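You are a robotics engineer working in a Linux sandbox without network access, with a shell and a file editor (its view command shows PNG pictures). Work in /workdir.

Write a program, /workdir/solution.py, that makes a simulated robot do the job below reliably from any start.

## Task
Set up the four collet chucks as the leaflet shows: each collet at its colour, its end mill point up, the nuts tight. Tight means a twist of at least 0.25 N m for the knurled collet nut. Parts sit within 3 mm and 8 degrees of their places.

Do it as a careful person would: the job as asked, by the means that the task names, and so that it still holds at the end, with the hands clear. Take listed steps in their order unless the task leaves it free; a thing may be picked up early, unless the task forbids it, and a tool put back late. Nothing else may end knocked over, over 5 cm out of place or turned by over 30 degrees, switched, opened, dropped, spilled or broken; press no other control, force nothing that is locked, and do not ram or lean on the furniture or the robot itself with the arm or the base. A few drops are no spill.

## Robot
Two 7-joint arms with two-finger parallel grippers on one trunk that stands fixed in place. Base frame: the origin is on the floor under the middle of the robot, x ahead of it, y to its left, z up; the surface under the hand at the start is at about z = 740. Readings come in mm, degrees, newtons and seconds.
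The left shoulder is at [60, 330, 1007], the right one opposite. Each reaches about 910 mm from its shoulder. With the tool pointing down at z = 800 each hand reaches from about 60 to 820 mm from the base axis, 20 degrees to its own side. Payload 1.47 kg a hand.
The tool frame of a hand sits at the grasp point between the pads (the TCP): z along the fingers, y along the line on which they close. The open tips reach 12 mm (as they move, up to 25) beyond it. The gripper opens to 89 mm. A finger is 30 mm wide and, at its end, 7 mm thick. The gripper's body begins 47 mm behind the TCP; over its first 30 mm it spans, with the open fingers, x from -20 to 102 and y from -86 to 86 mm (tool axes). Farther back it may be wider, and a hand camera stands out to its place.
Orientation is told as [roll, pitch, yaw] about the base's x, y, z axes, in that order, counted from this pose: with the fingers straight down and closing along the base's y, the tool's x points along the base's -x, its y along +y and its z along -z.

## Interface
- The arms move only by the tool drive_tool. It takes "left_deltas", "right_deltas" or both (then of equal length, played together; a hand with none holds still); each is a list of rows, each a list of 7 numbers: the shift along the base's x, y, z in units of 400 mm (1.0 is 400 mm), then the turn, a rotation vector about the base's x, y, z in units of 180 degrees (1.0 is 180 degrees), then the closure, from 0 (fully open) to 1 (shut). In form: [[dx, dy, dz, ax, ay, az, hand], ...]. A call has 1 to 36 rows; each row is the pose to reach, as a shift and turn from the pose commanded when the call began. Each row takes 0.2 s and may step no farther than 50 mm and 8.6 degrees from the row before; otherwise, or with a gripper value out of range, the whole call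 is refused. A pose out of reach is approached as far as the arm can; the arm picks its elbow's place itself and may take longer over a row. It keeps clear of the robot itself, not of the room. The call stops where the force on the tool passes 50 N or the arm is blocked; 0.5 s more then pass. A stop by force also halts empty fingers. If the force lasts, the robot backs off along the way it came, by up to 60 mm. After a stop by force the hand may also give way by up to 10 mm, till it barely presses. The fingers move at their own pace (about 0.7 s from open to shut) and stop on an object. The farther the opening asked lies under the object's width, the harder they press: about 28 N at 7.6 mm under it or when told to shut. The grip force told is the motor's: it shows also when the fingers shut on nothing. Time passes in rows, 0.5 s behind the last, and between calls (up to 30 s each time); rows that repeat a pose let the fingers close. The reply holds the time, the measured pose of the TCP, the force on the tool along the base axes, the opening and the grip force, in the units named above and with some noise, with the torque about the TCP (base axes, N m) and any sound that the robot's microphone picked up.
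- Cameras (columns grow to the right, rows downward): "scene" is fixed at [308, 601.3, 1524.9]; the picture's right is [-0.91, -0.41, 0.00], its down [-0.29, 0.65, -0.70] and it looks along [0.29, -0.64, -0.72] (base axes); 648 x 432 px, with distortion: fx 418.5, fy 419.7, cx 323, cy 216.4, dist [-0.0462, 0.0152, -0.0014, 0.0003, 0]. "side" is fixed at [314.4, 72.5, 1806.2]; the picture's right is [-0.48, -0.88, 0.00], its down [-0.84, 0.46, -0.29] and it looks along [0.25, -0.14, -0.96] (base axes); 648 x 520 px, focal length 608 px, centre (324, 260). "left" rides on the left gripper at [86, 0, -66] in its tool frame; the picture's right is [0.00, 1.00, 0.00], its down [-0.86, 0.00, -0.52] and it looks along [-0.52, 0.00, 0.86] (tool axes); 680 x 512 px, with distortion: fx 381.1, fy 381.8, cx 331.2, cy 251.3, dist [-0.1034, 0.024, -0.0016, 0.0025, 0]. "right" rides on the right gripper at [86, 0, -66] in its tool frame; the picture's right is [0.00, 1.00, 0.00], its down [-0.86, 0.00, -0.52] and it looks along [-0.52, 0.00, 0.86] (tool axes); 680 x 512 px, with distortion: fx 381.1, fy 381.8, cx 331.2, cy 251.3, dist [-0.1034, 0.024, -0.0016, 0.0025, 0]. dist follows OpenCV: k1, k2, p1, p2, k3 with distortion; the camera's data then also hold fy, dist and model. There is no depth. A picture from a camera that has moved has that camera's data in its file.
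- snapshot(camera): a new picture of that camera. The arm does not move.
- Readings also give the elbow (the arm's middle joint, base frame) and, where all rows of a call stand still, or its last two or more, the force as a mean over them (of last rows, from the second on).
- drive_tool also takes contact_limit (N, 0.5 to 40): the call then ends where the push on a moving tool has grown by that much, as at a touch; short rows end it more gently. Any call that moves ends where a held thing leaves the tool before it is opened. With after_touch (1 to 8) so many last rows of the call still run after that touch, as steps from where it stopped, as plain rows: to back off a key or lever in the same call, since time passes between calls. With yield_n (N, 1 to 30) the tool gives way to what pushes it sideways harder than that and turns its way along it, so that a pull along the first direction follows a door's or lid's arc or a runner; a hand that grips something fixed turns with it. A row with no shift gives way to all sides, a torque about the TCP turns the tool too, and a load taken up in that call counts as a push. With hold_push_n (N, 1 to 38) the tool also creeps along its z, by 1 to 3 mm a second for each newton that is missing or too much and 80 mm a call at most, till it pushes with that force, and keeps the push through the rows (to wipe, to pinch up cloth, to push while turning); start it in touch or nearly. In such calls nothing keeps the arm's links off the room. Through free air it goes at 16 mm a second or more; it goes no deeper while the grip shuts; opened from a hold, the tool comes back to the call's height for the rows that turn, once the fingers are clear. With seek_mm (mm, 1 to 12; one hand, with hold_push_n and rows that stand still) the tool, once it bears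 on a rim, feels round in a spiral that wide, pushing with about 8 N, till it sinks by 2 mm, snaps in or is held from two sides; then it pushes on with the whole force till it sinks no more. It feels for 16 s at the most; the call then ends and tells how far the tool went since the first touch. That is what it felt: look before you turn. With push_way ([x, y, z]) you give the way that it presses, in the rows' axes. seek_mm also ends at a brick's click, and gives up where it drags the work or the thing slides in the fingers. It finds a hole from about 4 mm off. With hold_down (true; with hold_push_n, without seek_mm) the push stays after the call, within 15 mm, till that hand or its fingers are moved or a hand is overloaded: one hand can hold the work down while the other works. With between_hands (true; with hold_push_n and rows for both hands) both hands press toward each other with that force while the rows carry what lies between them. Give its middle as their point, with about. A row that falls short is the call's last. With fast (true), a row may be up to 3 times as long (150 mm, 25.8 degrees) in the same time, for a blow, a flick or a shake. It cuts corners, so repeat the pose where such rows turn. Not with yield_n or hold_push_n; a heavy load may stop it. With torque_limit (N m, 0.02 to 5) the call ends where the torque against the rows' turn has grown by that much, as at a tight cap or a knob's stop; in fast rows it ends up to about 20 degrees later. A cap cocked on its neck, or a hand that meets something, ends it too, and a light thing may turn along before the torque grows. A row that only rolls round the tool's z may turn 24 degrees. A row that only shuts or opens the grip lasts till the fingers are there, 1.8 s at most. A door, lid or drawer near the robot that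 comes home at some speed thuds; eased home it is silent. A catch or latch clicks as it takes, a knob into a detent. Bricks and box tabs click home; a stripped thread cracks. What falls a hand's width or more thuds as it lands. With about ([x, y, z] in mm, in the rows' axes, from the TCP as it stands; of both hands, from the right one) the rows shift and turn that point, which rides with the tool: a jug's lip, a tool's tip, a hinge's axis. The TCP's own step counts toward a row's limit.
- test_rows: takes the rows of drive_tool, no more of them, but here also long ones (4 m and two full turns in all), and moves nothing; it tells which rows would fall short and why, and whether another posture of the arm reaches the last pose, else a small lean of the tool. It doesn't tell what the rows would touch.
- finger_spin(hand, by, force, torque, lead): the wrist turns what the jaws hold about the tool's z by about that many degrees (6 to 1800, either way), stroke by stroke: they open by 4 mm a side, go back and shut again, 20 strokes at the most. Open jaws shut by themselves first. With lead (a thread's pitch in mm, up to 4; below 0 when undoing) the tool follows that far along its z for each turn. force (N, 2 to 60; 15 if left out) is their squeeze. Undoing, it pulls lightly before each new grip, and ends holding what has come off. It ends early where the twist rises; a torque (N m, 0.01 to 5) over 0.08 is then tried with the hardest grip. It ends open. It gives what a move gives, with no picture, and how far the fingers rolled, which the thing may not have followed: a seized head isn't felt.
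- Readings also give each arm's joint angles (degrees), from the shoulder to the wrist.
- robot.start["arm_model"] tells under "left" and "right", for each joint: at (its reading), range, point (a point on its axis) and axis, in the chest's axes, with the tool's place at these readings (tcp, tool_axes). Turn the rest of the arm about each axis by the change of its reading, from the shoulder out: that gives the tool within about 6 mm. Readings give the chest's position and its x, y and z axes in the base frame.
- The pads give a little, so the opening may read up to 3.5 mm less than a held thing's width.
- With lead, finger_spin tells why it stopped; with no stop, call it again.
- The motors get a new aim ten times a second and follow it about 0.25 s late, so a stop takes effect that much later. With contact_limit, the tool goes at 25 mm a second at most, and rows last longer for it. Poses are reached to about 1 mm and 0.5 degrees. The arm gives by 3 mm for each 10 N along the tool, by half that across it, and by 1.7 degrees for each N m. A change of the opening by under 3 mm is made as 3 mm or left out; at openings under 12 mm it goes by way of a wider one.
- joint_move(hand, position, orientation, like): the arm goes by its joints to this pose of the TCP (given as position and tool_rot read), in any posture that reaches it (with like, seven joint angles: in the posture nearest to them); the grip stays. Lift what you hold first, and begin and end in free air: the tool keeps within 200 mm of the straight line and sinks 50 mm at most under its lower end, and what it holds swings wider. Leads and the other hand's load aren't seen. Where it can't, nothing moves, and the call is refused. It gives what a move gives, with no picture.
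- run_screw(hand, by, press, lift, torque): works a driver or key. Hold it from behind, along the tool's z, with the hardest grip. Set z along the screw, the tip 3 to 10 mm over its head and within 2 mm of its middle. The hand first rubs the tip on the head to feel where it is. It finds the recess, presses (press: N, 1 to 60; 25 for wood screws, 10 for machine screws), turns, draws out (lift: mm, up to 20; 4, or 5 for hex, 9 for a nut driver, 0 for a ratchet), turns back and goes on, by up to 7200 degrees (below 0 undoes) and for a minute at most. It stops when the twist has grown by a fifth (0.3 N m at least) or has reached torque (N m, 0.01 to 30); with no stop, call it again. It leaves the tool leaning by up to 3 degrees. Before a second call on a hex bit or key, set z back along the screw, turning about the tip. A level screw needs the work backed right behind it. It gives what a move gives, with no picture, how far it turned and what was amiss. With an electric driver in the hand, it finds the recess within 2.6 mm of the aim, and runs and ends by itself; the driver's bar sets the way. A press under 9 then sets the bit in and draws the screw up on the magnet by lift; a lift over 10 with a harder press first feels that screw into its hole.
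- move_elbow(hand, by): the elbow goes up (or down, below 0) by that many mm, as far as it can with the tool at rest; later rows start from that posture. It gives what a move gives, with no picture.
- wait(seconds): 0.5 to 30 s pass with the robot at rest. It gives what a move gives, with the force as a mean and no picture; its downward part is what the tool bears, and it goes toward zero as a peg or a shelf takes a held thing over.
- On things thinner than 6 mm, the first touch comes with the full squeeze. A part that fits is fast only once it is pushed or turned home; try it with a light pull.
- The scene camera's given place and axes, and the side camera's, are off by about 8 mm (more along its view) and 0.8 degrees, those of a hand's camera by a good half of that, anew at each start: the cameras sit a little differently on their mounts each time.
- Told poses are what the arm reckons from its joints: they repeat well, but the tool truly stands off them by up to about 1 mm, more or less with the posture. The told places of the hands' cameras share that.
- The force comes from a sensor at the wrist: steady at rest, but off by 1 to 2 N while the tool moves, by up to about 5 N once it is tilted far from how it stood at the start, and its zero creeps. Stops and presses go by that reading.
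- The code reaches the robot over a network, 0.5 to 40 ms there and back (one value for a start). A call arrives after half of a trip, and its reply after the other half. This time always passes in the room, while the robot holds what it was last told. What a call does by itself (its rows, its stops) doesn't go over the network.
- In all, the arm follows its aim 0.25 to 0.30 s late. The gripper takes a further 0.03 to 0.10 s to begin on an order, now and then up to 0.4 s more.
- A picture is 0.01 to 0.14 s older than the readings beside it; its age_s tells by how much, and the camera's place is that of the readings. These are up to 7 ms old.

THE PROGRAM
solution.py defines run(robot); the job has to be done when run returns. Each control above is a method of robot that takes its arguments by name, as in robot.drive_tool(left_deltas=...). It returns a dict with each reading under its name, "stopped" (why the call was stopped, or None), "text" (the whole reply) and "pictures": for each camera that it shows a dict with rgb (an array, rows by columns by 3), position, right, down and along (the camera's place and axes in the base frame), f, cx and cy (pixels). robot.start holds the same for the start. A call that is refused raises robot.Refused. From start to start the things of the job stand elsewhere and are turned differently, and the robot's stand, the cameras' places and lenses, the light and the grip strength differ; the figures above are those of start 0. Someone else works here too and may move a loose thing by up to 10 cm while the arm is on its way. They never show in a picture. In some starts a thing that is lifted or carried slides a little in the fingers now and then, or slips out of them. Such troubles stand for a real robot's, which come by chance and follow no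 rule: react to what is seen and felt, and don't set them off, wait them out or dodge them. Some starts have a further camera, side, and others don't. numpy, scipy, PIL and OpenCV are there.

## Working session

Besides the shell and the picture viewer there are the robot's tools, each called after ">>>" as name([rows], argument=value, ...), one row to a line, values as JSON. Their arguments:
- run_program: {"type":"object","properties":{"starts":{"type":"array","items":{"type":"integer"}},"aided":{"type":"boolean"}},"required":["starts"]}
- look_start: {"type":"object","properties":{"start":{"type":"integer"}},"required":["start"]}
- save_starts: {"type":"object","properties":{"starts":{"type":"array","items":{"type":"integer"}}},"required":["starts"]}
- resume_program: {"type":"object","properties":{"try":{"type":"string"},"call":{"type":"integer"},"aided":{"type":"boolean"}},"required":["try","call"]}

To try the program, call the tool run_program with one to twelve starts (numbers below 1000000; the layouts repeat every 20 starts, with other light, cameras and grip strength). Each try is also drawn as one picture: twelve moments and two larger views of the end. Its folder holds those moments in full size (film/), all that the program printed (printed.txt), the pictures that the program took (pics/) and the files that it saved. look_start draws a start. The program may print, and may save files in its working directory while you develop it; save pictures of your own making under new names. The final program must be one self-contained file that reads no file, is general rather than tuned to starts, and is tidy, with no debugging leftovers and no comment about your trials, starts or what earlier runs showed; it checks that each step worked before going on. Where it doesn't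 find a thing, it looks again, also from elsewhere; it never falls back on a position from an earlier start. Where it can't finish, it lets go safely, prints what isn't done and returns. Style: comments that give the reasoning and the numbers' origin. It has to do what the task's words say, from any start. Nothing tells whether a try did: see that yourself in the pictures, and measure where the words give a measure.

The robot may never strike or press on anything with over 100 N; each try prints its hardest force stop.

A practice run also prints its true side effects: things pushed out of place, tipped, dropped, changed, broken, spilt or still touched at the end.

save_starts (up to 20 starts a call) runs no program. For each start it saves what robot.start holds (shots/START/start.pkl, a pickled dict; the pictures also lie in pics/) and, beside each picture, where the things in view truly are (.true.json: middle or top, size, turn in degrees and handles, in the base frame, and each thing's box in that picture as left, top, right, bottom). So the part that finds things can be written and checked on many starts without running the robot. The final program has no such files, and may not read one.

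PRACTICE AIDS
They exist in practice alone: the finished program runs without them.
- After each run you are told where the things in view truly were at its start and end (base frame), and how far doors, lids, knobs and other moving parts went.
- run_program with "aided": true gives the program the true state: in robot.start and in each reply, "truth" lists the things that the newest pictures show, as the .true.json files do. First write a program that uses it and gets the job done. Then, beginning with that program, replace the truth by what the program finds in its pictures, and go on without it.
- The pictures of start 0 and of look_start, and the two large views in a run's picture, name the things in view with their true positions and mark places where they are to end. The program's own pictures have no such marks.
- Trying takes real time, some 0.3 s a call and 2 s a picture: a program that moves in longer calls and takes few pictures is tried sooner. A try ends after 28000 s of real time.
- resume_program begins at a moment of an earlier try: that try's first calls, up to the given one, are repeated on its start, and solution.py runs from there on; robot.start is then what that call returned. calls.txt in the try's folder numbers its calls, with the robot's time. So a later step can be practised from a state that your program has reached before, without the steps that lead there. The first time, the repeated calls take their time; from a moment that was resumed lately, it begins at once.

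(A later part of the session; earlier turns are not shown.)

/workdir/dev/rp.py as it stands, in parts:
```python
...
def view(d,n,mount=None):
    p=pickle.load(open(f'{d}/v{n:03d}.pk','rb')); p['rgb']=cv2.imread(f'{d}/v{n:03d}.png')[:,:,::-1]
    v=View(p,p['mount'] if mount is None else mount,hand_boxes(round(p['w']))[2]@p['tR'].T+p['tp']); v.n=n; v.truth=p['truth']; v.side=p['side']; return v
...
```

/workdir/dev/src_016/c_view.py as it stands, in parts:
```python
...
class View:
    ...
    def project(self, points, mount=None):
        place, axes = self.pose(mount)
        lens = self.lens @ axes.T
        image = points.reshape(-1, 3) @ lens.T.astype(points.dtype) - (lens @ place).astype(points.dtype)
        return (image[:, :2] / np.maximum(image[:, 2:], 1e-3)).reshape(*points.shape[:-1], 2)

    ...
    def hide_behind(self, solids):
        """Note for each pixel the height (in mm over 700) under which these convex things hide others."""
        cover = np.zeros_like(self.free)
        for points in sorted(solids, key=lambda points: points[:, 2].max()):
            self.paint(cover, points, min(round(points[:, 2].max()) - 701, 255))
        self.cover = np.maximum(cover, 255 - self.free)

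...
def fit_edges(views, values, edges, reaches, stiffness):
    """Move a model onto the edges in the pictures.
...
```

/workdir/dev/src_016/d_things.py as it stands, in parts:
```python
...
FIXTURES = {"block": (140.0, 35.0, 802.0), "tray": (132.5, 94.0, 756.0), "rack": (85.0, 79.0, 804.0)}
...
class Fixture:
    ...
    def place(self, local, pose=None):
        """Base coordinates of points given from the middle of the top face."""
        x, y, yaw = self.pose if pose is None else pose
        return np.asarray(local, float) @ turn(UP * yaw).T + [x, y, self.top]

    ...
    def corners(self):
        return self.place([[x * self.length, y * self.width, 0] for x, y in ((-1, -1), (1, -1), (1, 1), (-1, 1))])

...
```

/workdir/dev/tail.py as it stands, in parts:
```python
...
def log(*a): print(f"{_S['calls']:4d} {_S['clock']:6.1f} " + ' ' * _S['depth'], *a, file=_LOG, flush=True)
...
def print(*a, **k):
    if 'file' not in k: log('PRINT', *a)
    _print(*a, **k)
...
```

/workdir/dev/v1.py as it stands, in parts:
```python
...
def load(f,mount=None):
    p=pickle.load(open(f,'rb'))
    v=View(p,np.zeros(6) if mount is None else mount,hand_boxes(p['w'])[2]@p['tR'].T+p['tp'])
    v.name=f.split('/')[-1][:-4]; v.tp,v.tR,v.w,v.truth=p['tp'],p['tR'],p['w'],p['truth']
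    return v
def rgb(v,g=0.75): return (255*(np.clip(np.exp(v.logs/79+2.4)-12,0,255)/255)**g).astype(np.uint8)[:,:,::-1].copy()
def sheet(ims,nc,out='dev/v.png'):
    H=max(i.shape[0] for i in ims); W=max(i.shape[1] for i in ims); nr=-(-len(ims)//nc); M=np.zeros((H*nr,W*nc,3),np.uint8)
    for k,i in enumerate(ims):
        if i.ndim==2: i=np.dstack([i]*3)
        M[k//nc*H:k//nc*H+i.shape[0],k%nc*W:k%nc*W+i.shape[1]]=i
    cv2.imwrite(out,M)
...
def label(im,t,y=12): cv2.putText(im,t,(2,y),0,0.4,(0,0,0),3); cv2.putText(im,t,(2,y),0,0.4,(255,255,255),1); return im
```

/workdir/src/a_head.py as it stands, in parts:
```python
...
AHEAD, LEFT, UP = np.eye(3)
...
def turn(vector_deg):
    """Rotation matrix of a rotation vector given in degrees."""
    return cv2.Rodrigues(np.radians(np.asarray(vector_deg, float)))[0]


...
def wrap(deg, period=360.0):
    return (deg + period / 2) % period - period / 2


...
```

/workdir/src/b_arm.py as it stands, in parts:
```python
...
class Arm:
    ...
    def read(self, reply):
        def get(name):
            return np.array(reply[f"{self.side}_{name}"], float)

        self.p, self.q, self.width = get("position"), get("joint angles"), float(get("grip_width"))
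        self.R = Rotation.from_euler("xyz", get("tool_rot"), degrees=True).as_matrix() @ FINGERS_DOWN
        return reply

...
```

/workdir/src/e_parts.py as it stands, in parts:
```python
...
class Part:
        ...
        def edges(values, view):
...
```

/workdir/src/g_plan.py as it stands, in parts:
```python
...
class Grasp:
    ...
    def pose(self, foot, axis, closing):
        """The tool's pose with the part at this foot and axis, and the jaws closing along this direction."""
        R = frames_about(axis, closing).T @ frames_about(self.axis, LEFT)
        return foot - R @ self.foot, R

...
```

```bash
cd /workdir && sed -n 261,520p src/h_job.py; cat dev/tail.py; cat dev/rp.py; cat dev/lg.sh dev/mk.sh
```

```text
        arm.grasp = grasp
        out = bench.way_out(part)
        if out.any():
            arm.move(arm.aim_p + out + 2 * UP, step=8)
        arm.move(arm.aim_p + (30 + (HOLE_DEPTH.get((holder.name, part.shape.kind), 0) if holder else 0)) * UP, step=12)
        if abs(arm.width - grasp.width) > 4:
            arm.grasp = None
            raise Trouble(f"the {part.name} didn't stay in the {arm.side} hand")

    def check_hold(self, arm, view):
        """A part may have slid or swung between the pads. One view is no finer than the grasp's own record,
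        so that stands unless the picture clearly speaks against it."""
        view.hide_behind([])
        part = arm.grasp.carried(arm.p, arm.R)
        across, closing, along = arm.R.T
        pads = arm.p + along * (tip_reach(arm.grasp.width) - 10)
        moves = np.array(list(itertools.product((0, -3, 3), (0, -2, -4, -6, -9, -12, 3), range(-24, 25, 3))), float)
        tilts = np.array([turn(closing * angle) for angle in moves[:, 2]])
        feet, axes = pads + moves[:, :2] @ [across, UP] + tilts @ (part.foot - pads), tilts @ part.axis
        best = np.argmax(part.shape.rate([view], feet, axes, 2.0) - np.abs(moves) @ [0.01, 0.004, 0.003])
        slid = part.moved(feet[best], axes[best])
        slid.fit([view], (3, 2, 1.5), np.array([[*across / 4, 0, 0, 0], [*UP, 0, 0, 0], [0, 0, 0, *closing]]), pads)
        before, after = part.shape.rate([view], np.array([part.foot, slid.foot]), np.array([part.axis, slid.axis]), 1.0)
        if after > before + 0.1:
            arm.grasp.note(slid, arm.p, arm.R)

    def let_go(self, arm):
        """Open the jaws round a part that rests on something, and draw the hand up. Gives the part."""
        part = arm.grasp.carried(arm.p, arm.R)
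        opening, arm.grasp = arm.grasp.opening, None
        arm.grip(opening)
        arm.move(arm.aim_p + 50 * UP)
        return part

    def set_down(self, arm):
        """Leave what the hand holds on a free spot of the bench."""
        room = Room(self.bench)
        stance = room.best_stance(arm, room.set_downs(arm, arm.grasp))
        if not stance:
            raise Trouble(f"there is no place to set the {arm.grasp.part.name} down")
        self.go(arm, stance)
        arm.feel(stance.p - 12 * UP, TOUCH[arm.grasp.part.shape.kind])
        self.bench.parts.append(self.let_go(arm))

    # ------------------------------------------------------------ fitting a part

    def proud(self, arm):
        """How far the held part stands over its seat."""
        return arm.grasp.carried(arm.p, arm.R).foot[2] - SEATS[arm.grasp.part.shape.kind]

    def lower(self, arm, socket, stance):
        """Line the held part up over its socket and lower it till it touches. True if it went in."""
        bench, block, kind = self.bench, self.bench.fixtures["block"], arm.grasp.part.shape.kind
        view = self.shoot(arm)
        self.check_hold(arm, view)
        self.check(block, [view], [arm.grasp.carried(arm.p, arm.R)])
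        p, R = arm.grasp.pose(bench.seat(kind, socket), UP, stance.R[:, 1])
        above = p + stance.above - stance.p
        arm.move(above, R)
        arm.feel(p - 3 * UP, TOUCH[kind])
        if self.proud(arm) > SLACK[kind] + 1:   # on a rim: feel round for the hole
            arm.drive([(arm.aim_p, arm.aim_R)] * 3, hold_push_n=5, seek_mm=4, push_way=[0, 0, -1])
        if self.proud(arm) < SLACK[kind] + 1:
            return True
        arm.move(at_height(arm.aim_p, above[2]))
        return False

    def find_keys(self, arm):
        """A chuck that rests on the keys is turned under a light push till its slots drop over them."""
        sense = -np.sign(arm.q[6] or 1) * np.sign(arm.forward(arm.q)[3][6, 2])   # the way the wrist has most room
        for _ in range(2):
            arm.drive(arm.line(R=turn(UP * sense * 93) @ arm.aim_R, angle=2.6), hold_push_n=5, torque_limit=0.25)
            if self.proud(arm) < 4:
                break
        # Ease off the key's flank, so that it can sink all the way.
        arm.drive(arm.line(R=turn(UP * sense * -2) @ arm.aim_R, angle=0.7) + [(arm.aim_p, turn(UP * sense * -2) @ arm.aim_R)] * 3, hold_push_n=6)

    def height_seen(self, arm, part, socket, expected=None):
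        """How far over its seat the part is seen to stand in the socket; None if it isn't there.
        Two slanting views decide, unless the view from where the hand is bears out an expected height."""
        bench, block, kind = self.bench, self.bench.fixtures["block"], part.shape.kind
        across = block.pose[2] + 90 - bearing(block.socket(socket) - arm.shoulder)
        sights = [(bench.seat(kind, socket) + 0.8 * part.shape.length * UP, 190, across + side, 45) for side in (0, 180)]
        for closely in (False, True)[expected is None:]:
            views = self.look(arm, sights) if closely else [self.shoot(arm)]
            if not views:
                return None
            part.foot, part.axis = bench.seat(kind, socket), UP
            self.check(block, views, [part])
            bench.veil(views, but=part)
            part.foot = bench.seat(kind, socket) + 4.5 * UP
            mark = bench.slide(part, views, 7.5, [UP])
            height = part.foot[2] - SEATS[kind]
            if closely or mark > 0.27 and abs(height - expected) < 2:
                return height if mark > 0.2 else None

    def confirm(self, arm, part, socket, expected=None):
        """Count a part as fitted if it is seen on its seat. One that stands proud is left to be taken and put in once more."""
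        kind, height = part.shape.kind, self.height_seen(arm, part, socket, expected)
        if height is None:
            self.bench.ghosts.append(part)
            raise Trouble(f"the {kind} isn't seen in the {COLOURS[socket]} socket")
        part.sure = True
        if height < UNTURNED[kind][0] + 3:
            part.socket, part.foot = socket, self.bench.seat(kind, socket)

    def put_in(self, arm, socket):
        bench, room, kind = self.bench, Room(self.bench), arm.grasp.part.shape.kind
        stance = room.best_stance(arm, room.fittings(arm.grasp, socket))
        if not stance:
            raise Trouble(f"the {arm.side} arm can't bring the {kind} to its socket")
        self.go(arm, stance)
        if not any(self.lower(arm, socket, stance) for _ in range(3)):
            raise Trouble(f"the {kind} doesn't go into the {COLOURS[socket]} socket")
        if kind == "chuck" and arm.grasp.lean() < 8 and self.proud(arm) > 2:
            self.find_keys(arm)
        # The other parts drop home by themselves, but a chuck does only where it was felt to.
        expected = None if kind == "chuck" and (arm.grasp.lean() > 8 or abs(self.proud(arm)) > 1.5) else UNTURNED[kind][0]
        bench.parts.append(self.let_go(arm))
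        self.confirm(arm, bench.parts[-1], socket, expected)

    def tighten(self, socket):
        """Run a nut down its thread until the wrist feels the twist."""
        bench, block = self.bench, self.bench.fixtures["block"]
        nut = next(part for part in bench.fitted(socket) if part.name == "nut")
        hold, room, stances = nut.shape.holds[0], Room(bench, nut), []
        opening = hold.width + 16
        for angle in range(0, 360, 15):
            p, R = bench.seat("nut", socket) + (NUT_ON_THREAD + hold.lowest + tip_reach(hold.width)) * UP, tool_axes(block.pose[2] + angle)
            # The strokes roll the hand to and fro, past the neighbours.
            gap = min(room.way_gap(p, turn(UP * roll) @ R, UP, opening) for roll in range(-60, 61, 20))
            stances.append(Stance(max(10 - gap, 0), p, R, p + 45 * UP))
        choices = [(stance.cost + 3 * (arm in self.parked), arm, stance) for arm in self.arms
                   for stance in [room.best_stance(arm, stances, lambda _, q: abs(q[6]) < 110)] if stance]
        if not choices:
            raise Trouble(f"no arm reaches the {COLOURS[socket]} nut")
        _, arm, stance = min(choices, key=lambda choice: choice[0])
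        self.go(arm, stance, opening)
        self.check(block, [self.shoot(arm)])
        p = at_height(block.socket(socket), stance.p[2])
        arm.move(p + 45 * UP, stance.R)
        self.close_on(arm, p, hold.width)
        stop = None
        for _ in range(4):   # the thread takes some 1250 degrees, and one call gives about 1000
            stop = arm.spin(by=1800, force=25, torque=TIGHT, lead=THREAD_PITCH)["stopped"]
            if stop:
                break
        arm.move(arm.aim_p + 50 * UP)
        height = self.height_seen(arm, nut, socket, 0.0)
        if stop and "torque asked" in stop and height is not None and height < 2:
            nut.foot = bench.seat("nut", socket)
            self.tight.add(socket)
            return
        if stop and height is not None:   # tight before it was down, so it is crossed and has to come off again
            self.go(arm, stance, opening)
            self.close_on(arm, p, hold.width)
            arm.spin(by=-1400, force=40, lead=-THREAD_PITCH)
            arm.grip(opening)
            arm.move(arm.aim_p + 50 * UP)
        nut.socket = None
        raise Trouble(f"the {COLOURS[socket]} nut didn't come down tight")

    # ------------------------------------------------------------ the steps

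    def stands_in(self, part, socket):
        return part.axis[2] > 0.9 and np.linalg.norm(part.foot - self.bench.seat(part.shape.kind, socket)) < 15

    def advance(self, kind, socket):
        """Take one step toward having a part of this kind fitted in the socket."""
        bench, name = self.bench, part_name(kind, socket)
        if len(bench.fitted(socket)) == len(KINDS):
            self.tighten(socket)
            return
        # One that already stands in this socket comes first, then those that are easy to take.
        loose = sorted((part for part in bench.parts if part.name == name and part.socket is None),
                       key=lambda part: (not self.stands_in(part, socket), not part.sure, -part.axis[2]))
        if not loose:
            raise Trouble(f"no {name} is in view")
        for part in loose:
            if not part.sure:
                if self.stands_in(part, socket):
                    self.confirm(self.nearest_arm(part.foot), part, socket)
                else:
                    self.inspect(part)
                return
            plan = self.plan(part, socket)
            if plan:
                self.take(*plan)
                self.put_in(plan[0], socket)
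                return
        for part in loose:
            plan = self.plan(part, None)
            if plan:
                self.take(*plan)
                self.set_down(plan[0])
                return
        raise Trouble(f"no hand gets at the {name}")

    def regroup(self, slant):
        """Start afresh from what can be seen, with empty hands."""
        for arm in self.arms:
            if arm.grasp:
                self.set_down(arm)
            elif not self.bench.fixtures:   # an arm may start out with its elbow right at a wall
                away = Room(self.bench).off_the_wall(arm)
                if np.any(away != arm.q):
                    arm.swing(away)
        self.survey(slant)
        self.bring_block()

    def due(self, socket):
        """The kind of part whose step is next at a socket; None once its nut is tight."""
        return None if socket in self.tight else KINDS[min(len(self.bench.fitted(socket)), len(KINDS) - 1)]

    def work_on(self, kind, socket):
        """Carry one of the leaflet's steps through, looking afresh after every mishap."""
        mishaps = 0
        for _ in range(16):
            if self.due(socket) != kind or mishaps > 3:
                return
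            try:
                if self.stale:
                    self.regroup(slant=25 * (mishaps // 2))
                    self.stale = False
                self.advance(kind, socket)
            except (Trouble, self.robot.Refused) as trouble:
                print(f"{kind} for the {COLOURS[socket]} socket: {trouble}; looking again")
                mishaps, self.stale = mishaps + 1, True

    def withdraw(self):
        """Leave the bench with empty hands."""
        for arm in self.arms:
            try:
                if arm.grasp:
                    self.set_down(arm)
                if arm not in self.parked:
                    self.park(arm)
            except (Trouble, self.robot.Refused) as trouble:
                print(f"while withdrawing: {trouble}")

    def run(self):
        # A step that had to be put off gets further turns, as the parts that were in its way go to their places.
        for kind in 2 * KINDS:
            for socket in 2 * tuple(range(4)):
                self.work_on(kind, socket)
        self.withdraw()
        for socket in range(4):
            print(f"The {COLOURS[socket]} chuck is " + (f"NOT DONE, from its {self.due(socket)} on." if self.due(socket) else "set up."))


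def run(robot):
    Job(robot).run()


# ================= development logging
import pickle, time, traceback, os
DROP_RATE, DROP_MAX, DROP_KIND = 0.3, 6, dict(chuck=0.5, collet=1, mill=1.3, nut=0.8)
np.set_printoptions(precision=1, suppress=True, linewidth=220)
cv2.setNumThreads(1)
_LOG = open('log.txt', 'w'); _S = dict(depth=0, n=0, calls=0, clock=0, truth=[], t0=time.time(), job=None)
_NM = {'collet chuck':'chuck','knurled collet nut':'nut','six millimetre end mill':'red mill','eight millimetre end mill':'yellow mill','ten millimetre end mill':'green mill','twelve millimetre end mill':'blue mill'}
def log(*a): print(f"{_S['calls']:4d} {_S['clock']:6.1f} " + ' ' * _S['depth'], *a, file=_LOG, flush=True)
def _tilt(p): return round(math.degrees(math.acos(np.clip(p.axis[2], -1, 1))))
def _true(p):
    t = [t for t in _S['truth'] if _NM.get(t['name'], t['name']) == p.name]
    if not t: return ''
    t = min(t, key=lambda t: np.linalg.norm(p.middle() - t['centre'])); return f" err{p.middle() - t['centre']} T{t['tilt']}"
def _fmt(x):
    if isinstance(x, Part): return f"<{x.name} {x.middle()} t{_tilt(x)} s{x.score:.2f}{'!' * x.sure}>"
    if isinstance(x, Arm): return x.side
    if isinstance(x, Stance): return f"[c{x.cost:.1f} {x.p} z{(x.R[:,2]*10).round().astype(int)} q{None if x.q is None else x.q.round().astype(int)}]"
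    if isinstance(x, Grasp): return f"G({x.part.name} foot{x.foot} ax{x.axis*57.3} o{x.opening})"
    if isinstance(x, Fixture): return f"{x.name}{x.pose}"
    if isinstance(x, View): return f"v{x.n}"
    if isinstance(x, (list, tuple)): return '(' + ' '.join(_fmt(y) for y in x[:5]) + ')'
    if isinstance(x, (float, np.floating)): return f"{x:.2f}"
    return str(x)
def _wrap(cls, name, before=True, extra=None):
    f = getattr(cls, name)
    def g(self, *a, **k):
        if before: log(name, *map(_fmt, a))
        _S['depth'] += 1; t = time.process_time()
        try: r = f(self, *a, **k)
        finally: _S['depth'] -= 1
        t = time.process_time() - t
        if r is not None or extra or not before: log(' =' if before else name + ' =', _fmt(r), extra(self, *a) if extra else '', f'cpu{t:.1f}' if t > 1 else '')
        return r
    setattr(cls, name, g)
for _n in ('survey', 'inspect', 'drag', 'take', 'set_down', 'put_in', 'lower', 'plan', 'park', 'tighten'): _wrap(Job, _n)
_wrap(Job, 'advance'); _wrap(Job, 'confirm')
_wrap(Job, 'calibrate', extra=lambda s, a: f"{a.mount} {_fmt(s.bench.fixtures['block'])} true{[(t['centre'],t['yaw']) for t in _S['truth'] if 'block' in t['name']]}")
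_wrap(Job, 'check_hold', False, lambda s, a, v: _fmt(a.grasp) + _true(a.grasp.carried(a.p, a.R)))
_wrap(Job, 'find_keys', False, lambda s, a: f"proud {s.proud(a):.1f} q{a.q.round()}")
_wrap(Job, 'close_on', False, lambda s, a, p, *_: f"w{a.width} off{a.p - p}")
_wrap(Job, 'height_seen', False, lambda s, a, p, *k: f"mark {_S.get('mark'):.2f}" + _true(p))
_wrap(Job, 'let_go', False)
_wrap(Job, 'bring_block', False, lambda s: f"stretch {stretch(s.bench.fixtures['block'], s.bench.fixtures['block'].pose, s.arms):.0f} moved {s.bench.fixtures['block'].pose - s.block_home}")
_wrap(Bench, 'track', False, lambda s, f, v: _fmt(f))
_wrap(Bench, 'locate', False, lambda s, n, v: _fmt(s.fixtures.get(n)))
_wrap(Fixture, 'calibrate', False)
_wrap(Bench, 'measure', False, lambda s, v: f"{s.low} {s.high}")
_wrap(Bench, 'take_stock', False, lambda s, *a: ' '.join(_fmt(p) for p in s.parts if not p.sure) + f" | weakest {min([p.score for p in s.parts if p.sure and p.socket is None] or [9]):.2f} missing {dict(s.missing())}")
_slide = Bench.slide
def _sl(self, part, views, reach, *a):
    f = part.foot; r = _slide(self, part, views, reach, *a); _S['mark'] = r
    if reach == 4.5: log('lastlook', f'{r:.2f}', part.foot - f, _true(part))
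    return r
Bench.slide = _sl
_shoot = Job.shoot
class _Spy:
    def __init__(s, r): s.r = r; s.start = r.start; s.Refused = r.Refused
    def __getattr__(s, n):
        def f(**k):
            try: r = getattr(s.r, n)(**k)
            except s.Refused as e: _S['calls'] += 1; log('REFUSED', n, str(e)[:300], k if n == 'joint_move' else ''); raise
            _S['calls'] += 1; _S['clock'] = r.get('clock', _S['clock'])
            if n == 'snapshot': _S['pic'] = r['pictures'][k['camera']]; _S['truth'] = r.get('truth') or []; return r
            h = k.get('hand') or ('left' if 'left_deltas' in k else 'right'); q = np.array(r[h + '_joint angles'])
            opts = {a: b for a, b in k.items() if a in ('contact_limit', 'hold_push_n', 'seek_mm', 'torque_limit', 'by')}
            if n == 'joint_move' and np.abs(q - k["like"]).max() > 16: log('posture off', (q - k['like']).round(), np.array(k['like']).round())
            if r['stopped'] or 'hold_push_n' in k or n == 'finger_spin':
                log(n, opts, r[h + '_position'], 'F', r[h + '_force'], 'M', r[h + '_moment'], 'w', r[h + '_grip_width'], str(r['stopped'])[-110:], r.get('fingers rolled', ''), q.round() if n == 'finger_spin' else '')
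            odd = {a: b for a, b in r.items() if not a.startswith(('left_', 'right_', 'chest')) and a not in ('clock', 'text', 'stopped', 'pictures', 'truth', 'fingers rolled', 'strokes', 'stops so far') and not a.startswith(('hardest', 'stopped')) and 'joints allow' not in a}
            if odd: log('ODD', str(odd)[:300])
            return r
        return f
def _sh(self, arm):
    v = _shoot(self, arm); v.n = _S['n']; _S['n'] += 1; pic = dict(_S['pic']); rgb = pic.pop('rgb')
    cv2.imwrite(f'v{v.n:03d}.png', np.asarray(rgb)[:, :, ::-1]); b = self.bench
    pic.update(tp=arm.p, tR=arm.R, w=arm.width, truth=_S['truth'], side=arm.side, q=arm.q, mount=arm.mount.copy(), calls=_S['calls'],
               grasp=arm.grasp and (arm.grasp.part.name, arm.grasp.foot, arm.grasp.axis, arm.grasp.width, arm.grasp.opening),
               fixtures={n: f.pose for n, f in b.fixtures.items()}, parts=[(p.name, p.foot, p.axis, p.score, p.sure, p.socket) for p in b.parts])
    pickle.dump(pic, open(f'v{v.n:03d}.pk', 'wb'))
    if b.mat.any() and not os.path.exists('bench.pk'): pickle.dump((b.low, b.high, b.mat, b.leaflet), open('bench.pk', 'wb'))
    return v
Job.shoot = _sh
_print = print
def print(*a, **k):
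    if 'file' not in k: log('PRINT', *a)
    _print(*a, **k)
DROP = float(os.environ.get('DROP', 0)) or DROP_RATE
_rng = np.random.default_rng(); _travel = Job.travel
def _tr(self, arm, stance, opening=None):
    if arm.grasp and _S.get('drops', 0) < DROP_MAX and _rng.random() < DROP * DROP_KIND[arm.grasp.part.shape.kind]:
        _S['drops'] = _S.get('drops', 0) + 1
        start, postures, end = Room(self.bench).route(arm, stance, 0); share = _rng.uniform(-0.3, 1.0)
        self.parked.discard(arm)
        if share > 0:
            if np.linalg.norm(start.above - arm.p) > 5: arm.move(start.above)
            arm.swing(arm.q + share * (postures[0] - arm.q))
        log('DROP', _fmt(arm.grasp.carried(arm.p, arm.R)))
        g, arm.grasp = arm.grasp, None; arm.grip(min(g.width + 5, 89)); arm.grip(min(g.width + 30, 89))
        raise Trouble('dropped on purpose')
    return _travel(self, arm, stance, opening)
Job.travel = _tr
def run(robot):
    pickle.dump({k: v for k, v in robot.start.items() if k != 'pictures'}, open('start.pk', 'wb'))
    try: Job(_Spy(robot)).run()
    except Exception: log(traceback.format_exc()); raise
    finally:
        import resource
        log('END real', round(time.time() - _S['t0']), 'cpu', round(time.process_time()), 'MB', resource.getrusage(0).ru_maxrss // 1000, 'pictures', _S['n'])
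exec(open('/workdir/dev/v1.py').read())
class Rb: pass
def state(d,n):
    """Job as it was at picture n of a try"""
    r=Rb(); r.start=pickle.load(open(f'{d}/start.pk','rb')); J=Job(r); B=J.bench
    p=pickle.load(open(f'{d}/v{n:03d}.pk','rb'))
    if os.path.exists(f'{d}/bench.pk') and p['fixtures']: B.low,B.high,B.mat,B.leaflet=pickle.load(open(f'{d}/bench.pk','rb'))
    B.fixtures={k:Fixture(k,v) for k,v in p['fixtures'].items()}
    for name,foot,axis,score,sure,socket in p['parts']:
        q=Part(name,B.shapes[name],foot,axis); q.score,q.sure,q.socket=score,sure,socket; B.parts.append(q)
    a=J.arms[p['side']=='right']; a.p,a.R,a.q,a.width=p['tp'],p['tR'],p['q'],p['w']; a.aim_p,a.aim_R=a.p,a.R; a.mount[:]=p['mount']
    if p['grasp']:
        name,foot,axis,w,o=p['grasp']; a.grasp=Grasp(Part(name,B.shapes[name],foot,axis),foot,axis,w,o)
    return J,B,a,p
def view(d,n,mount=None):
    p=pickle.load(open(f'{d}/v{n:03d}.pk','rb')); p['rgb']=cv2.imread(f'{d}/v{n:03d}.png')[:,:,::-1]
    v=View(p,p['mount'] if mount is None else mount,hand_boxes(round(p['w']))[2]@p['tR'].T+p['tp']); v.n=n; v.truth=p['truth']; v.side=p['side']; return v
def pics(d,ns,nc=4,s=0.5):
    sheet([label(cv2.resize(cv2.imread(f'{d}/v{n:03d}.png'),None,fx=s,fy=s,interpolation=cv2.INTER_AREA),str(n)) for n in ns],nc)
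def at_call(d,c):
    "numbers of the pictures taken up to call c"
    return [n for n in range(len(glob.glob(d+'/v*.pk'))) if pickle.load(open(f'{d}/v{n:03d}.pk','rb'))['calls']<=c]
def overlay(d,n,B=None,s=1.0):
    v=view(d,n); B=B or state(d,n)[1]; im=rgb(v)
    for p in B.parts:
        a,f=p.shape.facing(v,p.foot,p.axis); P=p.foot+p.shape.edges[a][:,:3]@f
        if (p.foot-v.pose()[0])@v.pose()[1][:,2]>20:
            for q in v.project(P): cv2.circle(im,(int(np.clip(q[0],-9,999)),int(np.clip(q[1],-9,999))),1,(0,255,255),-1)
    return label(cv2.resize(im[36:-36,36:-36],None,fx=s,fy=s,interpolation=cv2.INTER_AREA),str(n))
#!/bin/bash
# lg.sh RUN START FROM TO [width]: log lines by call number
awk -v a=$3 -v b=$4 '$1>=a && $1<=b' /workdir/runs/$1_start$2/log.txt | grep -v "ODD\|posture off\|park \|locate =\|advance \|= True\| take \|bring_block\|put_in\|survey" | sed 's/l changed by as much.*/touch/; s/; the commanded pose.*//; s/ {.hand.*//; s/  */ /g; s/\[ /[/g; s/= None //; s/\. / /g; s/\.\]/]/g' | cut -d' ' -f2,4- | cut -c1-${5:-190}
#!/bin/bash
cd /workdir; cat src/[a-h]_*.py "$@" > solution.py; python3 -m py_compile solution.py
```

```bash
cd /workdir && for d in runs/01[1-8]_*; do echo "$d"; grep -A3 " calibrate \(left\|right\)" $d/log.txt 2>/dev/null | grep "true" | head -0; grep "calibrate = \|true\[" $d/log.txt 2>/dev/null | sed 's/  */ /g' | cut -d' ' -f4- | tr '\n' ' ' | sed 's/= None//g; s/cpu[0-9.]*//g' | cut -c1-330; echo; done 2>/dev/null | grep -v '^$' | paste - - | cut -c6-
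```

```text
011_start0	runs/011_start12
011_start18	runs/011_start4
012_start0	runs/013_start21
013_start24	runs/013_start27
013_start31	runs/013_start34
013_start42	runs/013_start53
013_start66	runs/013_start75
013_start97	runs/014_start1
rate = 0.93   [ 0.8 -1.8 1.3 -0.7 0. -0. ] block[585.1 87.3 297.5] true[([577.0, 85.0, 774.0], -62.0)]  calibrate = 0.93   [-1.5 -3.2 -2. -0.5 0.1 -0.2] block[576.9 85.4 297.7] true[([577.0, 85.0, 774.0], -62.0)]  	runs/014_start3
015_start1	calibrate = 0.94   [-1. -2.1 -2. -0.3 -0. -0.1] block[576.9 85.4 297.6] true[([577.0, 85.0, 774.0], -62.0)]  calibrate = 0.96   [-2.4 8. -1.7 -0.1 0. -0.5] block[576.9 85.4 298.1] true[([577.0, 85.0, 774.0], -62.0)]  
015_start3	calibrate = 0.91   [-6.1 -3.5 2.2 0.1 -0.2 0.2] block[609. 76.8 332.8] true[([609.0, 77.0, 774.0], -27.0)]  calibrate = 0.94   [ 2.8 4.8 0.9 -0.2 -0. 0.2] block[609.1 76.8 333. ] true[([609.0, 77.0, 774.0], -27.0)]  calibrate = 0.98   [-6.6 -2.9 2.6 0.2 -0.1 -0.3] block[538. 78.8 332.8] true[([538.0, 79.0, 774.0], -27.0)]  calib
016_start11	calibrate = 0.78   [ 2.1 -2.6 0.8 0.1 -0.3 0.2] block[ 601.3 -142.3 3.4] true[([601.0, -143.0, 774.0], 3.0)]  calibrate = 0.97   [ 2.4 -3.1 1.6 0.3 -0.5 0.5] block[ 600.4 -143.6 2.8] true[([601.0, -143.0, 774.0], 3.0)]  
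016_start12	calibrate = 1.00   [-0.4 -0.9 -2.6 0.2 0.4 -0.1] block[585.9 91. 10. ] true[([586.0, 91.0, 774.0], 10.0)]  calibrate = 0.96   [-1.3 7.7 -7.8 0.3 0.2 -0.5] block[587.4 91.4 10. ] true[([586.0, 91.0, 774.0], 10.0)]  
016_start13	calibrate = 0.94   [ 1. -6.7 4.8 0.5 -0. -0.3] block[511.1 -25.1 5.7] true[([511.0, -25.0, 774.0], 6.0)]  calibrate = 0.94   [ 0.8 -0.4 3.1 0. -0.7 0.4] block[511.3 -25.8 5.6] true[([511.0, -25.0, 774.0], 6.0)]  
016_start18	calibrate = 0.93   [ 6.3 -1.5 5.4 -0.2 -0.3 0.8] block[569. -73.5 353.4] true[([569.0, -74.0, 774.0], -6.0)]  calibrate = 0.87   [-0.1 2.5 5.9 -0.2 -0.5 1.2] block[568.9 -74.2 353.4] true[([569.0, -74.0, 774.0], -6.0)]  
016_start19	calibrate = 0.97   [-1.9 -1.2 4.2 -0.2 0.3 -0.3] block[606.1 -2.9 356.6] true[([606.0, -3.0, 774.0], -4.0)]  calibrate = 0.90   [ 2.9 -0.8 -3.8 0.4 -0.6 0.9] block[606.2 -3.3 354.9] true[([606.0, -3.0, 774.0], -4.0)]  
016_start4	calibrate = 0.83   [-1.8 2.2 5.7 -0. 0. 0.9] block[564.3 111.4 222.3] true[([564.0, 112.0, 774.0], -137.0)]  calibrate = 0.94   [-1. 2. 4.6 0.3 0.1 0.5] block[564.1 112.1 223.1] true[([564.0, 112.0, 774.0], -137.0)]  
016_start6	calibrate = 0.85   [ 2.9 -1. -5.5 -0.1 0.1 -0.4] block[642.5 132.2 331.1] true[([645.0, 131.0, 774.0], -29.0)]  calibrate = 0.96   [ 2.3 -1.6 -2.5 -0.3 0.6 -0. ] block[645.3 130.5 330.4] true[([645.0, 131.0, 774.0], -29.0)]  
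016_start7	calibrate = 0.91   [ 2.2 0.6 1.1 0.3 -0.5 0. ] block[600.5 29.2 219.7] true[([601.0, 29.0, 774.0], -140.0)]  calibrate = 0.98   [ 4.5 -0.3 -2.6 -0.3 -0.2 0.3] block[599.8 28.4 219.6] true[([601.0, 29.0, 774.0], -140.0)]  
017_start7	runs/018_start10
rate = 0.98   [ 2. 3.9 4.8 0. -0.1 0.8] block[561.7 5.5 14.5] true[([561.0, 6.0, 774.0], 15.0)]  calibrate = 0.98   [-1.7 0.3 4.5 -0.3 0.2 0.6] block[562. 6. 14.6] true[([561.0, 6.0, 774.0], 15.0)]  	runs/018_start12
rate = 0.99   [ 0. -0.7 -2.5 0.2 0.4 0. ] block[586.1 90.9 9.8] true[([586.0, 91.0, 774.0], 10.0)]  calibrate = 0.98   [-0.9 7.8 -7.9 0.4 0.1 -0.4] block[587.3 91.4 9.9] true[([586.0, 91.0, 774.0], 10.0)]  	runs/018_start15
rate = 0.89   [-0.6 1.3 -1.5 0.5 0. 0.9] block[669.7 113.6 87.3] true[([668.0, 117.0, 774.0], 88.0)]  calibrate = 0.87   [ 1.8 0.3 -2.2 0.3 -0.1 -0.2] block[668. 117.5 88.7] true[([668.0, 117.0, 774.0], 88.0)]  	runs/018_start18
rate = 0.90   [ 3.6 -1. 5. 0. 0.3 -0.3] block[569.2 -73.8 354.5] true[([569.0, -74.0, 774.0], -6.0)]  calibrate = 0.72   [ 1.3 1.8 5.3 -0.3 -0.8 2. ] block[568.6 -74.9 352.6] true[([569.0, -74.0, 774.0], -6.0)]  	runs/018_start19
rate = 0.95   [-1.3 -3.4 4.4 -0.7 0. 0.9] block[606.1 -3.1 355.4] true[([606.0, -3.0, 774.0], -4.0)]  calibrate = 0.90   [ 2.5 -0.8 -3.6 0.5 -0.5 0.2] block[606.3 -3.2 355.6] true[([606.0, -3.0, 774.0], -4.0)]  	runs/018_start2
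rate = 0.93   [ 3.4 -6.9 -3.9 -0.2 -0.6 -0.3] block[593.3 -4.3 348.5] true[([593.0, -4.0, 774.0], -12.0)]  calibrate = 0.95   [ 3.7 -6.4 0.1 -0.5 0.2 1.4] block[592.6 -4.6 347.7] true[([593.0, -4.0, 774.0], -12.0)]  	runs/018_start4
rate = 0.83   [-0.5 1.7 5.8 -0.1 -0.2 0.4] block[564. 112.1 222.8] true[([564.0, 112.0, 774.0], -137.0)]  calibrate = 0.94   [ 0.3 2. 4.7 0.3 -0.1 0.3] block[564.2 112.1 223.2] true[([564.0, 112.0, 774.0], -137.0)]  	runs/018_start6
rate = 0.88   [ 2. -2.3 -5.4 -0.3 0.3 -1.8] block[641.3 134.4 332.5] true[([645.0, 131.0, 774.0], -29.0)]  calibrate = 0.80   [ 3.8 -1.6 -2.6 -0.3 0.3 -0.4] block[645.4 130.2 330.7] true[([645.0, 131.0, 774.0], -29.0)]  	
```

```bash
cd /workdir && cat dev/v1.py | head -40; ls dev | tr '\n' ' '; du -sh runs/* | sort -h | tail -5
```

```text
import sys,pickle,glob,time,os
for f in ('a_head','b_arm','c_view','d_things','e_parts','f_bench','g_plan','h_job'):
    if os.path.exists(f'/workdir/src/{f}.py'): exec(compile(open(f'/workdir/src/{f}.py').read(),f,'exec'))
np.set_printoptions(precision=2,suppress=True,linewidth=200)
def load(f,mount=None):
    p=pickle.load(open(f,'rb'))
    v=View(p,np.zeros(6) if mount is None else mount,hand_boxes(p['w'])[2]@p['tR'].T+p['tp'])
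    v.name=f.split('/')[-1][:-4]; v.tp,v.tR,v.w,v.truth=p['tp'],p['tR'],p['w'],p['truth']
    return v
def rgb(v,g=0.75): return (255*(np.clip(np.exp(v.logs/79+2.4)-12,0,255)/255)**g).astype(np.uint8)[:,:,::-1].copy()
def sheet(ims,nc,out='dev/v.png'):
    H=max(i.shape[0] for i in ims); W=max(i.shape[1] for i in ims); nr=-(-len(ims)//nc); M=np.zeros((H*nr,W*nc,3),np.uint8)
    for k,i in enumerate(ims):
        if i.ndim==2: i=np.dstack([i]*3)
        M[k//nc*H:k//nc*H+i.shape[0],k%nc*W:k%nc*W+i.shape[1]]=i
    cv2.imwrite(out,M)
NAMES={'collet chuck':'chuck','knurled collet nut':'nut','six millimetre end mill':'red mill','eight millimetre end mill':'yellow mill','ten millimetre end mill':'green mill','twelve millimetre end mill':'blue mill'}
def nm(t): return NAMES.get(t['name'],t['name'])
def scene(d,tags):
    M=pickle.load(open('dev/cal.pk','rb'))[d]; fx=[Fixture(n,M[n]) for n in('block','tray','rack')]
    V=[load(f,M[f.split('/')[-1].split('_')[0]]) for f in sorted(glob.glob(f'{d}/*_[{tags}][0-9]*.pkl'))]
    for v in V: v.hide_behind([f.corners() for f in fx])
    return V,fx
def crop(v,p,size=190,draw=True):
    c=p.middle(); dist=np.linalg.norm(v.pose()[0]-c); r=(p.shape.length/2+14)*381/dist*(1.2 if p.shape.kind=='nut' else 1); u=v.project(c); k=size/2/r
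    im=cv2.warpAffine(rgb(v),np.array([[k,0,size/2-u[0]*k],[0,k,size/2-u[1]*k]]),(size,size),flags=cv2.INTER_CUBIC)
    if draw:
        a,f=p.shape.facing(v,p.foot,p.axis); P=p.foot+p.shape.edges[a][:,:3]@f
        for q in (v.project(P[v.shows(P)])-u)*k+size/2: cv2.circle(im,(int(round(q[0])),int(round(q[1]))),1,(0,255,255),-1)
    return im
def label(im,t,y=12): cv2.putText(im,t,(2,y),0,0.4,(0,0,0),3); cv2.putText(im,t,(2,y),0,0.4,(255,255,255),1); return im
acc.pk base0.py cal.pk cams.py cand0.pk cand1.pk chart.py dbg.py ed.py ex1.py ex10.py ex11.py ex12.py ex13.py ex14.py ex15.py ex16.py ex17.py ex18.py ex19.py ex2.py ex20.py ex21.py ex22.py ex23.py ex24.py ex25.py ex26.py ex3.py ex4.py ex5.py ex6.py ex7.py ex8.py ex9.py fk.py handview.py inst.pk lg.sh list.py list2.py m0.png m1.png m2.png m3.png m4.png mc.py mk.sh mm.py mont.py mount16_left.npy mount16_right.npy r0.pk r1.pk rp.py sol_016.py src_016 src_old t1.py t2.py t3.py t4.py t5.py tail.py v.png v0.py v1.py v2.png 204M	runs/018_start19
208M	runs/018_start12
241M	runs/018_start2
414M	runs/018_start15
592M	runs/018_start6
```

```bash
cd /workdir && cat > dev/cal1.py <<'E'
exec(open('/workdir/dev/rp.py').read())
import re
def calsets(d):
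    """picture numbers of each calibration in a try"""
    L=open(d+'/log.txt').read().split('\n'); out=[]; pk=[pickle.load(open(f,'rb')) for f in sorted(glob.glob(d+'/v0[0-5]*.pk'))]
    for i,l in enumerate(L):
        m=re.match(r'\s*(\d+)\s+[\d.]+\s+calibrate (left|right)',l)
        if m:
            c0=int(m.group(1))
            for l2 in L[i+1:]:
                if 'calibrate =' in l2: c1=int(l2.split()[0]); break
            ns=[n for n,p in enumerate(pk) if c0<p['calls']<=c1]
            if ns: out.append((m.group(2),ns))
    return out
def draw(v,fx,s=1):
    im=rgb(v)
    for f in fx:
        for q in v.project(f.place(f.edges[:,:3])): cv2.circle(im,(int(np.clip(round(q[0]),-9,999)),int(np.clip(round(q[1]),-9,999))),1,(0,255,255),-1)
    return label(cv2.resize(im[36:-36,36:-36],None,fx=s,fy=s,interpolation=cv2.INTER_AREA),str(v.n))
if __name__=='__main__':
    d=sys.argv[1]; side=sys.argv[2]
    ns=[ns for s,ns in calsets(d) if s==side][0]; print(ns)
    nxt=[p for p in (pickle.load(open(f'{d}/v{n:03d}.pk','rb')) for n in range(ns[-1]+1,ns[-1]+40)) if p['side']==side][0]
    mount=nxt['mount']; blk=Fixture('block',pickle.load(open(f'{d}/v{ns[-1]+1:03d}.pk','rb'))['fixtures']['block']); print(mount,blk.pose)
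    sheet([draw(view(d,n,mount),[blk],0.8) for n in ns],3)
E
python3 dev/cal1.py runs/018_start18 left
```

```text
[19, 20, 21, 22, 23]
[ 1.27  1.83  5.29 -0.3  -0.78  1.97] [569.34 -73.65 354.47]
```

View /workdir/dev/v.png

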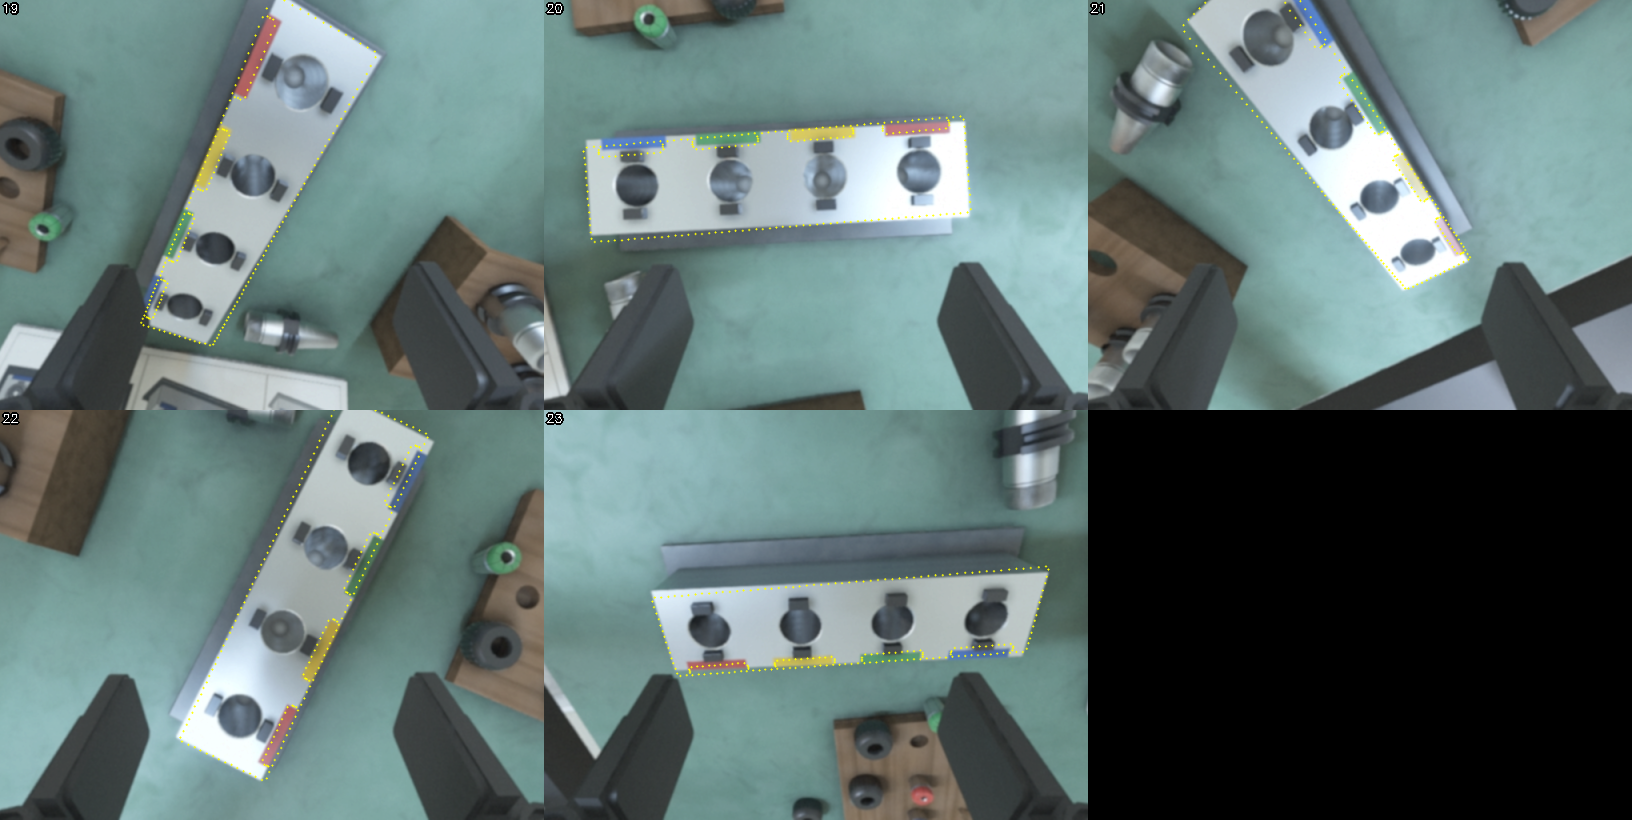

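```bash
cd /workdir && cat > dev/cal2.py <<'E'
exec(open('/workdir/dev/cal1.py').read().split("if __name__")[0])
def joint(fx,mounts,views,reaches,stiff=(0.3,3.0)):
    n=3*len(fx)
    def edges(_,view):
        k=n+6*[m is view.mount for m in mounts].index(True)
        def model(v):
            poses=v[:n].reshape(-1,3)
            return (np.vstack([f.place(f.edges[:,:3],p) for f,p in zip(fx,poses)]),np.vstack([f.edges[:,3:]@turn(UP*p[2]).T for f,p in zip(fx,poses)]),v[k:k+6])
        return model
    v,share=fit_edges(views,np.concatenate([f.pose for f in fx]+mounts),edges,reaches,[0.1]*n+([stiff[0]]*3+[stiff[1]]*3)*len(mounts))
    for k,f in enumerate(fx): f.pose=v[3*k:3*k+3]
    for k,m in enumerate(mounts): m[:]=v[n+6*k:n+6*k+6]
    return share
def data(d):
    cs=calsets(d)[:2]; last=max(cs[0][1]+cs[1][1]); M={'left':np.zeros(6),'right':np.zeros(6)}; V=[]; T={}
    for n in range(last+1):
        p=pickle.load(open(f'{d}/v{n:03d}.pk','rb')); V.append(view(d,n,M[p['side']]))
        for t in p['truth']:
            for k in FIXTURES:
                if k in t['name']: T[k]=np.array([*t['centre'][:2],t['yaw']])
    for n in range(last+1,last+60):
        try: p=pickle.load(open(f'{d}/v{n:03d}.pk','rb'))
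        except FileNotFoundError: break
        M[p['side']][:]=p['mount']
        if n==last+1: F=[Fixture(k,v) for k,v in p['fixtures'].items()]
    return V,M,F,T,cs
def errs(F,T): return ' '.join(f"{f.name[0]}{np.r_[f.pose[:2]-T[f.name][:2],wrap(f.pose[2]-T[f.name][2],180)].round(1)}" for f in F if f.name in T)
if __name__=='__main__':
  np.set_printoptions(precision=1,suppress=True,linewidth=200)
  for d in sys.argv[1:]:
    V,M,F,T,cs=data(d)
    for v in V: v.hide_behind([f.corners() for f in F])
    print(d,'old',errs(F,T),M['left'],M['right'])
    for m in M.values():
        if not m.any(): print('no mount')
    for reaches in ((8,5,4,4),(3,2,1.5)):
        t=time.time(); s=joint(F,list(M.values()),V,reaches); print('      %.2f %.0fs'%(s,time.time()-t),errs(F,T),M['left'],M['right'])
E
python3 dev/cal2.py runs/016_start18 runs/018_start18 runs/016_start6 runs/018_start6 runs/016_start19 runs/018_start19 runs/016_start4 runs/018_start4 runs/018_start15 runs/018_start2 | sed 's/  */ /g; s/\[ /[/g'
```

```text
runs/016_start18 old b[-0.9 0.5 0.3] [-0.1 2.5 5.9 -0.2 -0.5 1.2] [6.3 -1.5 5.4 -0.2 -0.3 0.8]
 0.76 0s b[0. 0.2 0.3] [-1.8 2.8 4.8 -0.2 -0.1 0.4] [5.4 -1.3 4.7 -0.2 -0.1 -0.1]
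 0.77 0s b[0.1 0.3 0.4] [-1.6 3. 4.9 -0.1 -0.1 0.3] [5.2 -1.4 4.8 -0.2 -0.1 -0.1]
runs/018_start18 old b[0.3 0.3 0.5] [1.3 1.8 5.3 -0.3 -0.8 2. ] [3.6 -1. 5. 0. 0.3 -0.3]
 0.76 0s b[0.1 0.3 0.4] [-2. 3.5 4.3 -0.1 -0. 0.3] [4.7 -1.3 4.8 -0.1 0. -0.2]
 0.76 0s b[0.1 0.3 0.4] [-2. 2.9 4.1 -0.2 -0. 0.3] [4.7 -1.3 4.8 -0.1 0. -0.1]
runs/016_start6 old b[0.5 -0.8 -0.5] [2.3 -1.6 -2.5 -0.3 0.6 -0. ] [2.9 -1. -5.5 -0.1 0.1 -0.4]
 0.79 0s b[0. -0.3 -0.6] [2.8 -2.2 -2.9 -0.5 0.4 0. ] [3.6 -0.5 -6.8 -0. 0. 0.2]
 0.80 0s b[0.2 -0.4 -0.5] [2.8 -2.2 -2.9 -0.5 0.5 -0. ] [3.3 -0.6 -6.9 -0.1 0.1 0.2]
runs/018_start6 old b[1.5 0.2 -0.3] [3.8 -1.6 -2.6 -0.3 0.3 -0.4] [2. -2.3 -5.4 -0.3 0.3 -1.8]
 0.69 0s b[0.1 -0.3 -0.6] [3.3 -2.1 -2.8 -0.5 0.4 0. ] [3.6 -1.1 -6.6 -0.1 0. 0.2]
 0.71 0s b[0.2 -0.7 -0.6] [3.3 -1.8 -3. -0.4 0.4 0. ] [4. 0.3 -6.8 0.1 0. 0.2]
runs/016_start19 old b[-0.4 0.2 -0.2] [2.9 -0.8 -3.8 0.4 -0.6 0.9] [-1.9 -1.2 4.2 -0.2 0.3 -0.3]
 0.82 0s b[0.2 -0.1 -0.2] [1.9 -1.8 -5.1 0.2 -0.4 0. ] [-0.4 -1.7 3.6 -0.4 -0.1 0.5]
 0.84 0s b[0.1 -0.2 -0.2] [2. -1.9 -5. 0.2 -0.4 0. ] [-0.3 -1.8 3.7 -0.4 -0.1 0.5]
runs/018_start19 old b[0.3 0.3 -0.4] [2.5 -0.8 -3.6 0.5 -0.5 0.2] [-1.3 -3.4 4.4 -0.7 0. 0.9]
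 0.83 0s b[0.2 0. -0.2] [2. -1.6 -4.8 0.2 -0.4 0. ] [-0.9 -2.3 3.8 -0.5 -0. 0.4]
 0.83 0s b[0.3 0. -0.1] [1.7 -1.4 -4.9 0.3 -0.4 -0. ] [-0.8 -2.4 3.8 -0.5 -0. 0.4]
runs/016_start4 old b[0.2 0. 0.2] [-1. 2. 4.6 0.3 0.1 0.5] [-1.8 2.2 5.7 -0. 0. 0.9]
 0.81 0s b[-0.1 0.1 0.2] [-0.5 1.3 4. 0.1 0. 0.3] [-2.4 1.6 5.5 -0.1 0.1 0. ]
 0.84 0s b[-0. 0.1 0.2] [-0.4 1.2 4. 0.1 -0. 0.3] [-2.8 2. 5.5 -0. 0.2 0. ]
runs/018_start4 old b[0.6 0.5 0.2] [0.3 2. 4.7 0.3 -0.1 0.3] [-0.5 1.7 5.8 -0.1 -0.2 0.4]
 0.81 0s b[0.1 0.2 0.2] [-0.2 1.2 4.1 0.1 -0. 0.3] [-1.4 0.9 5.8 -0.3 0. 0.1]
 0.81 0s b[0.1 0.3 0.2] [-0.2 1. 4. 0.1 -0. 0.3] [-1.6 0.9 5.9 -0.3 0. 0.1]
runs/018_start15 old b[-0.3 0.4 0.8] [1.8 0.3 -2.2 0.3 -0.1 -0.2] [-0.6 1.3 -1.5 0.5 0. 0.9]
 0.70 0s b[0.3 -0.3 0.6] [1.6 1.3 -4. 0.6 -0.1 -0. ] [-3. 0.3 -2.8 0.2 0.5 -0.3]
 0.73 0s b[0.3 -0.1 0.6] [1.5 1.3 -3.9 0.6 -0. 0. ] [-3.5 0.3 -2.3 0.3 0.6 -0.2]
runs/018_start2 old b[-0.2 -0.1 0.1] [3.7 -6.4 0.1 -0.5 0.2 1.4] [3.4 -6.9 -3.9 -0.2 -0.6 -0.3]
 0.80 0s b[0.1 -0.5 0.2] [3.1 -3.7 -0.9 0. 0.2 0.7] [1.9 -5.9 -4.2 -0.1 -0.3 -0. ]
 0.81 0s b[0.2 -0.4 0.2] [3.3 -3.7 -0.8 0. 0.2 0.7] [2.4 -6. -4.2 -0.1 -0.4 -0. ]
```

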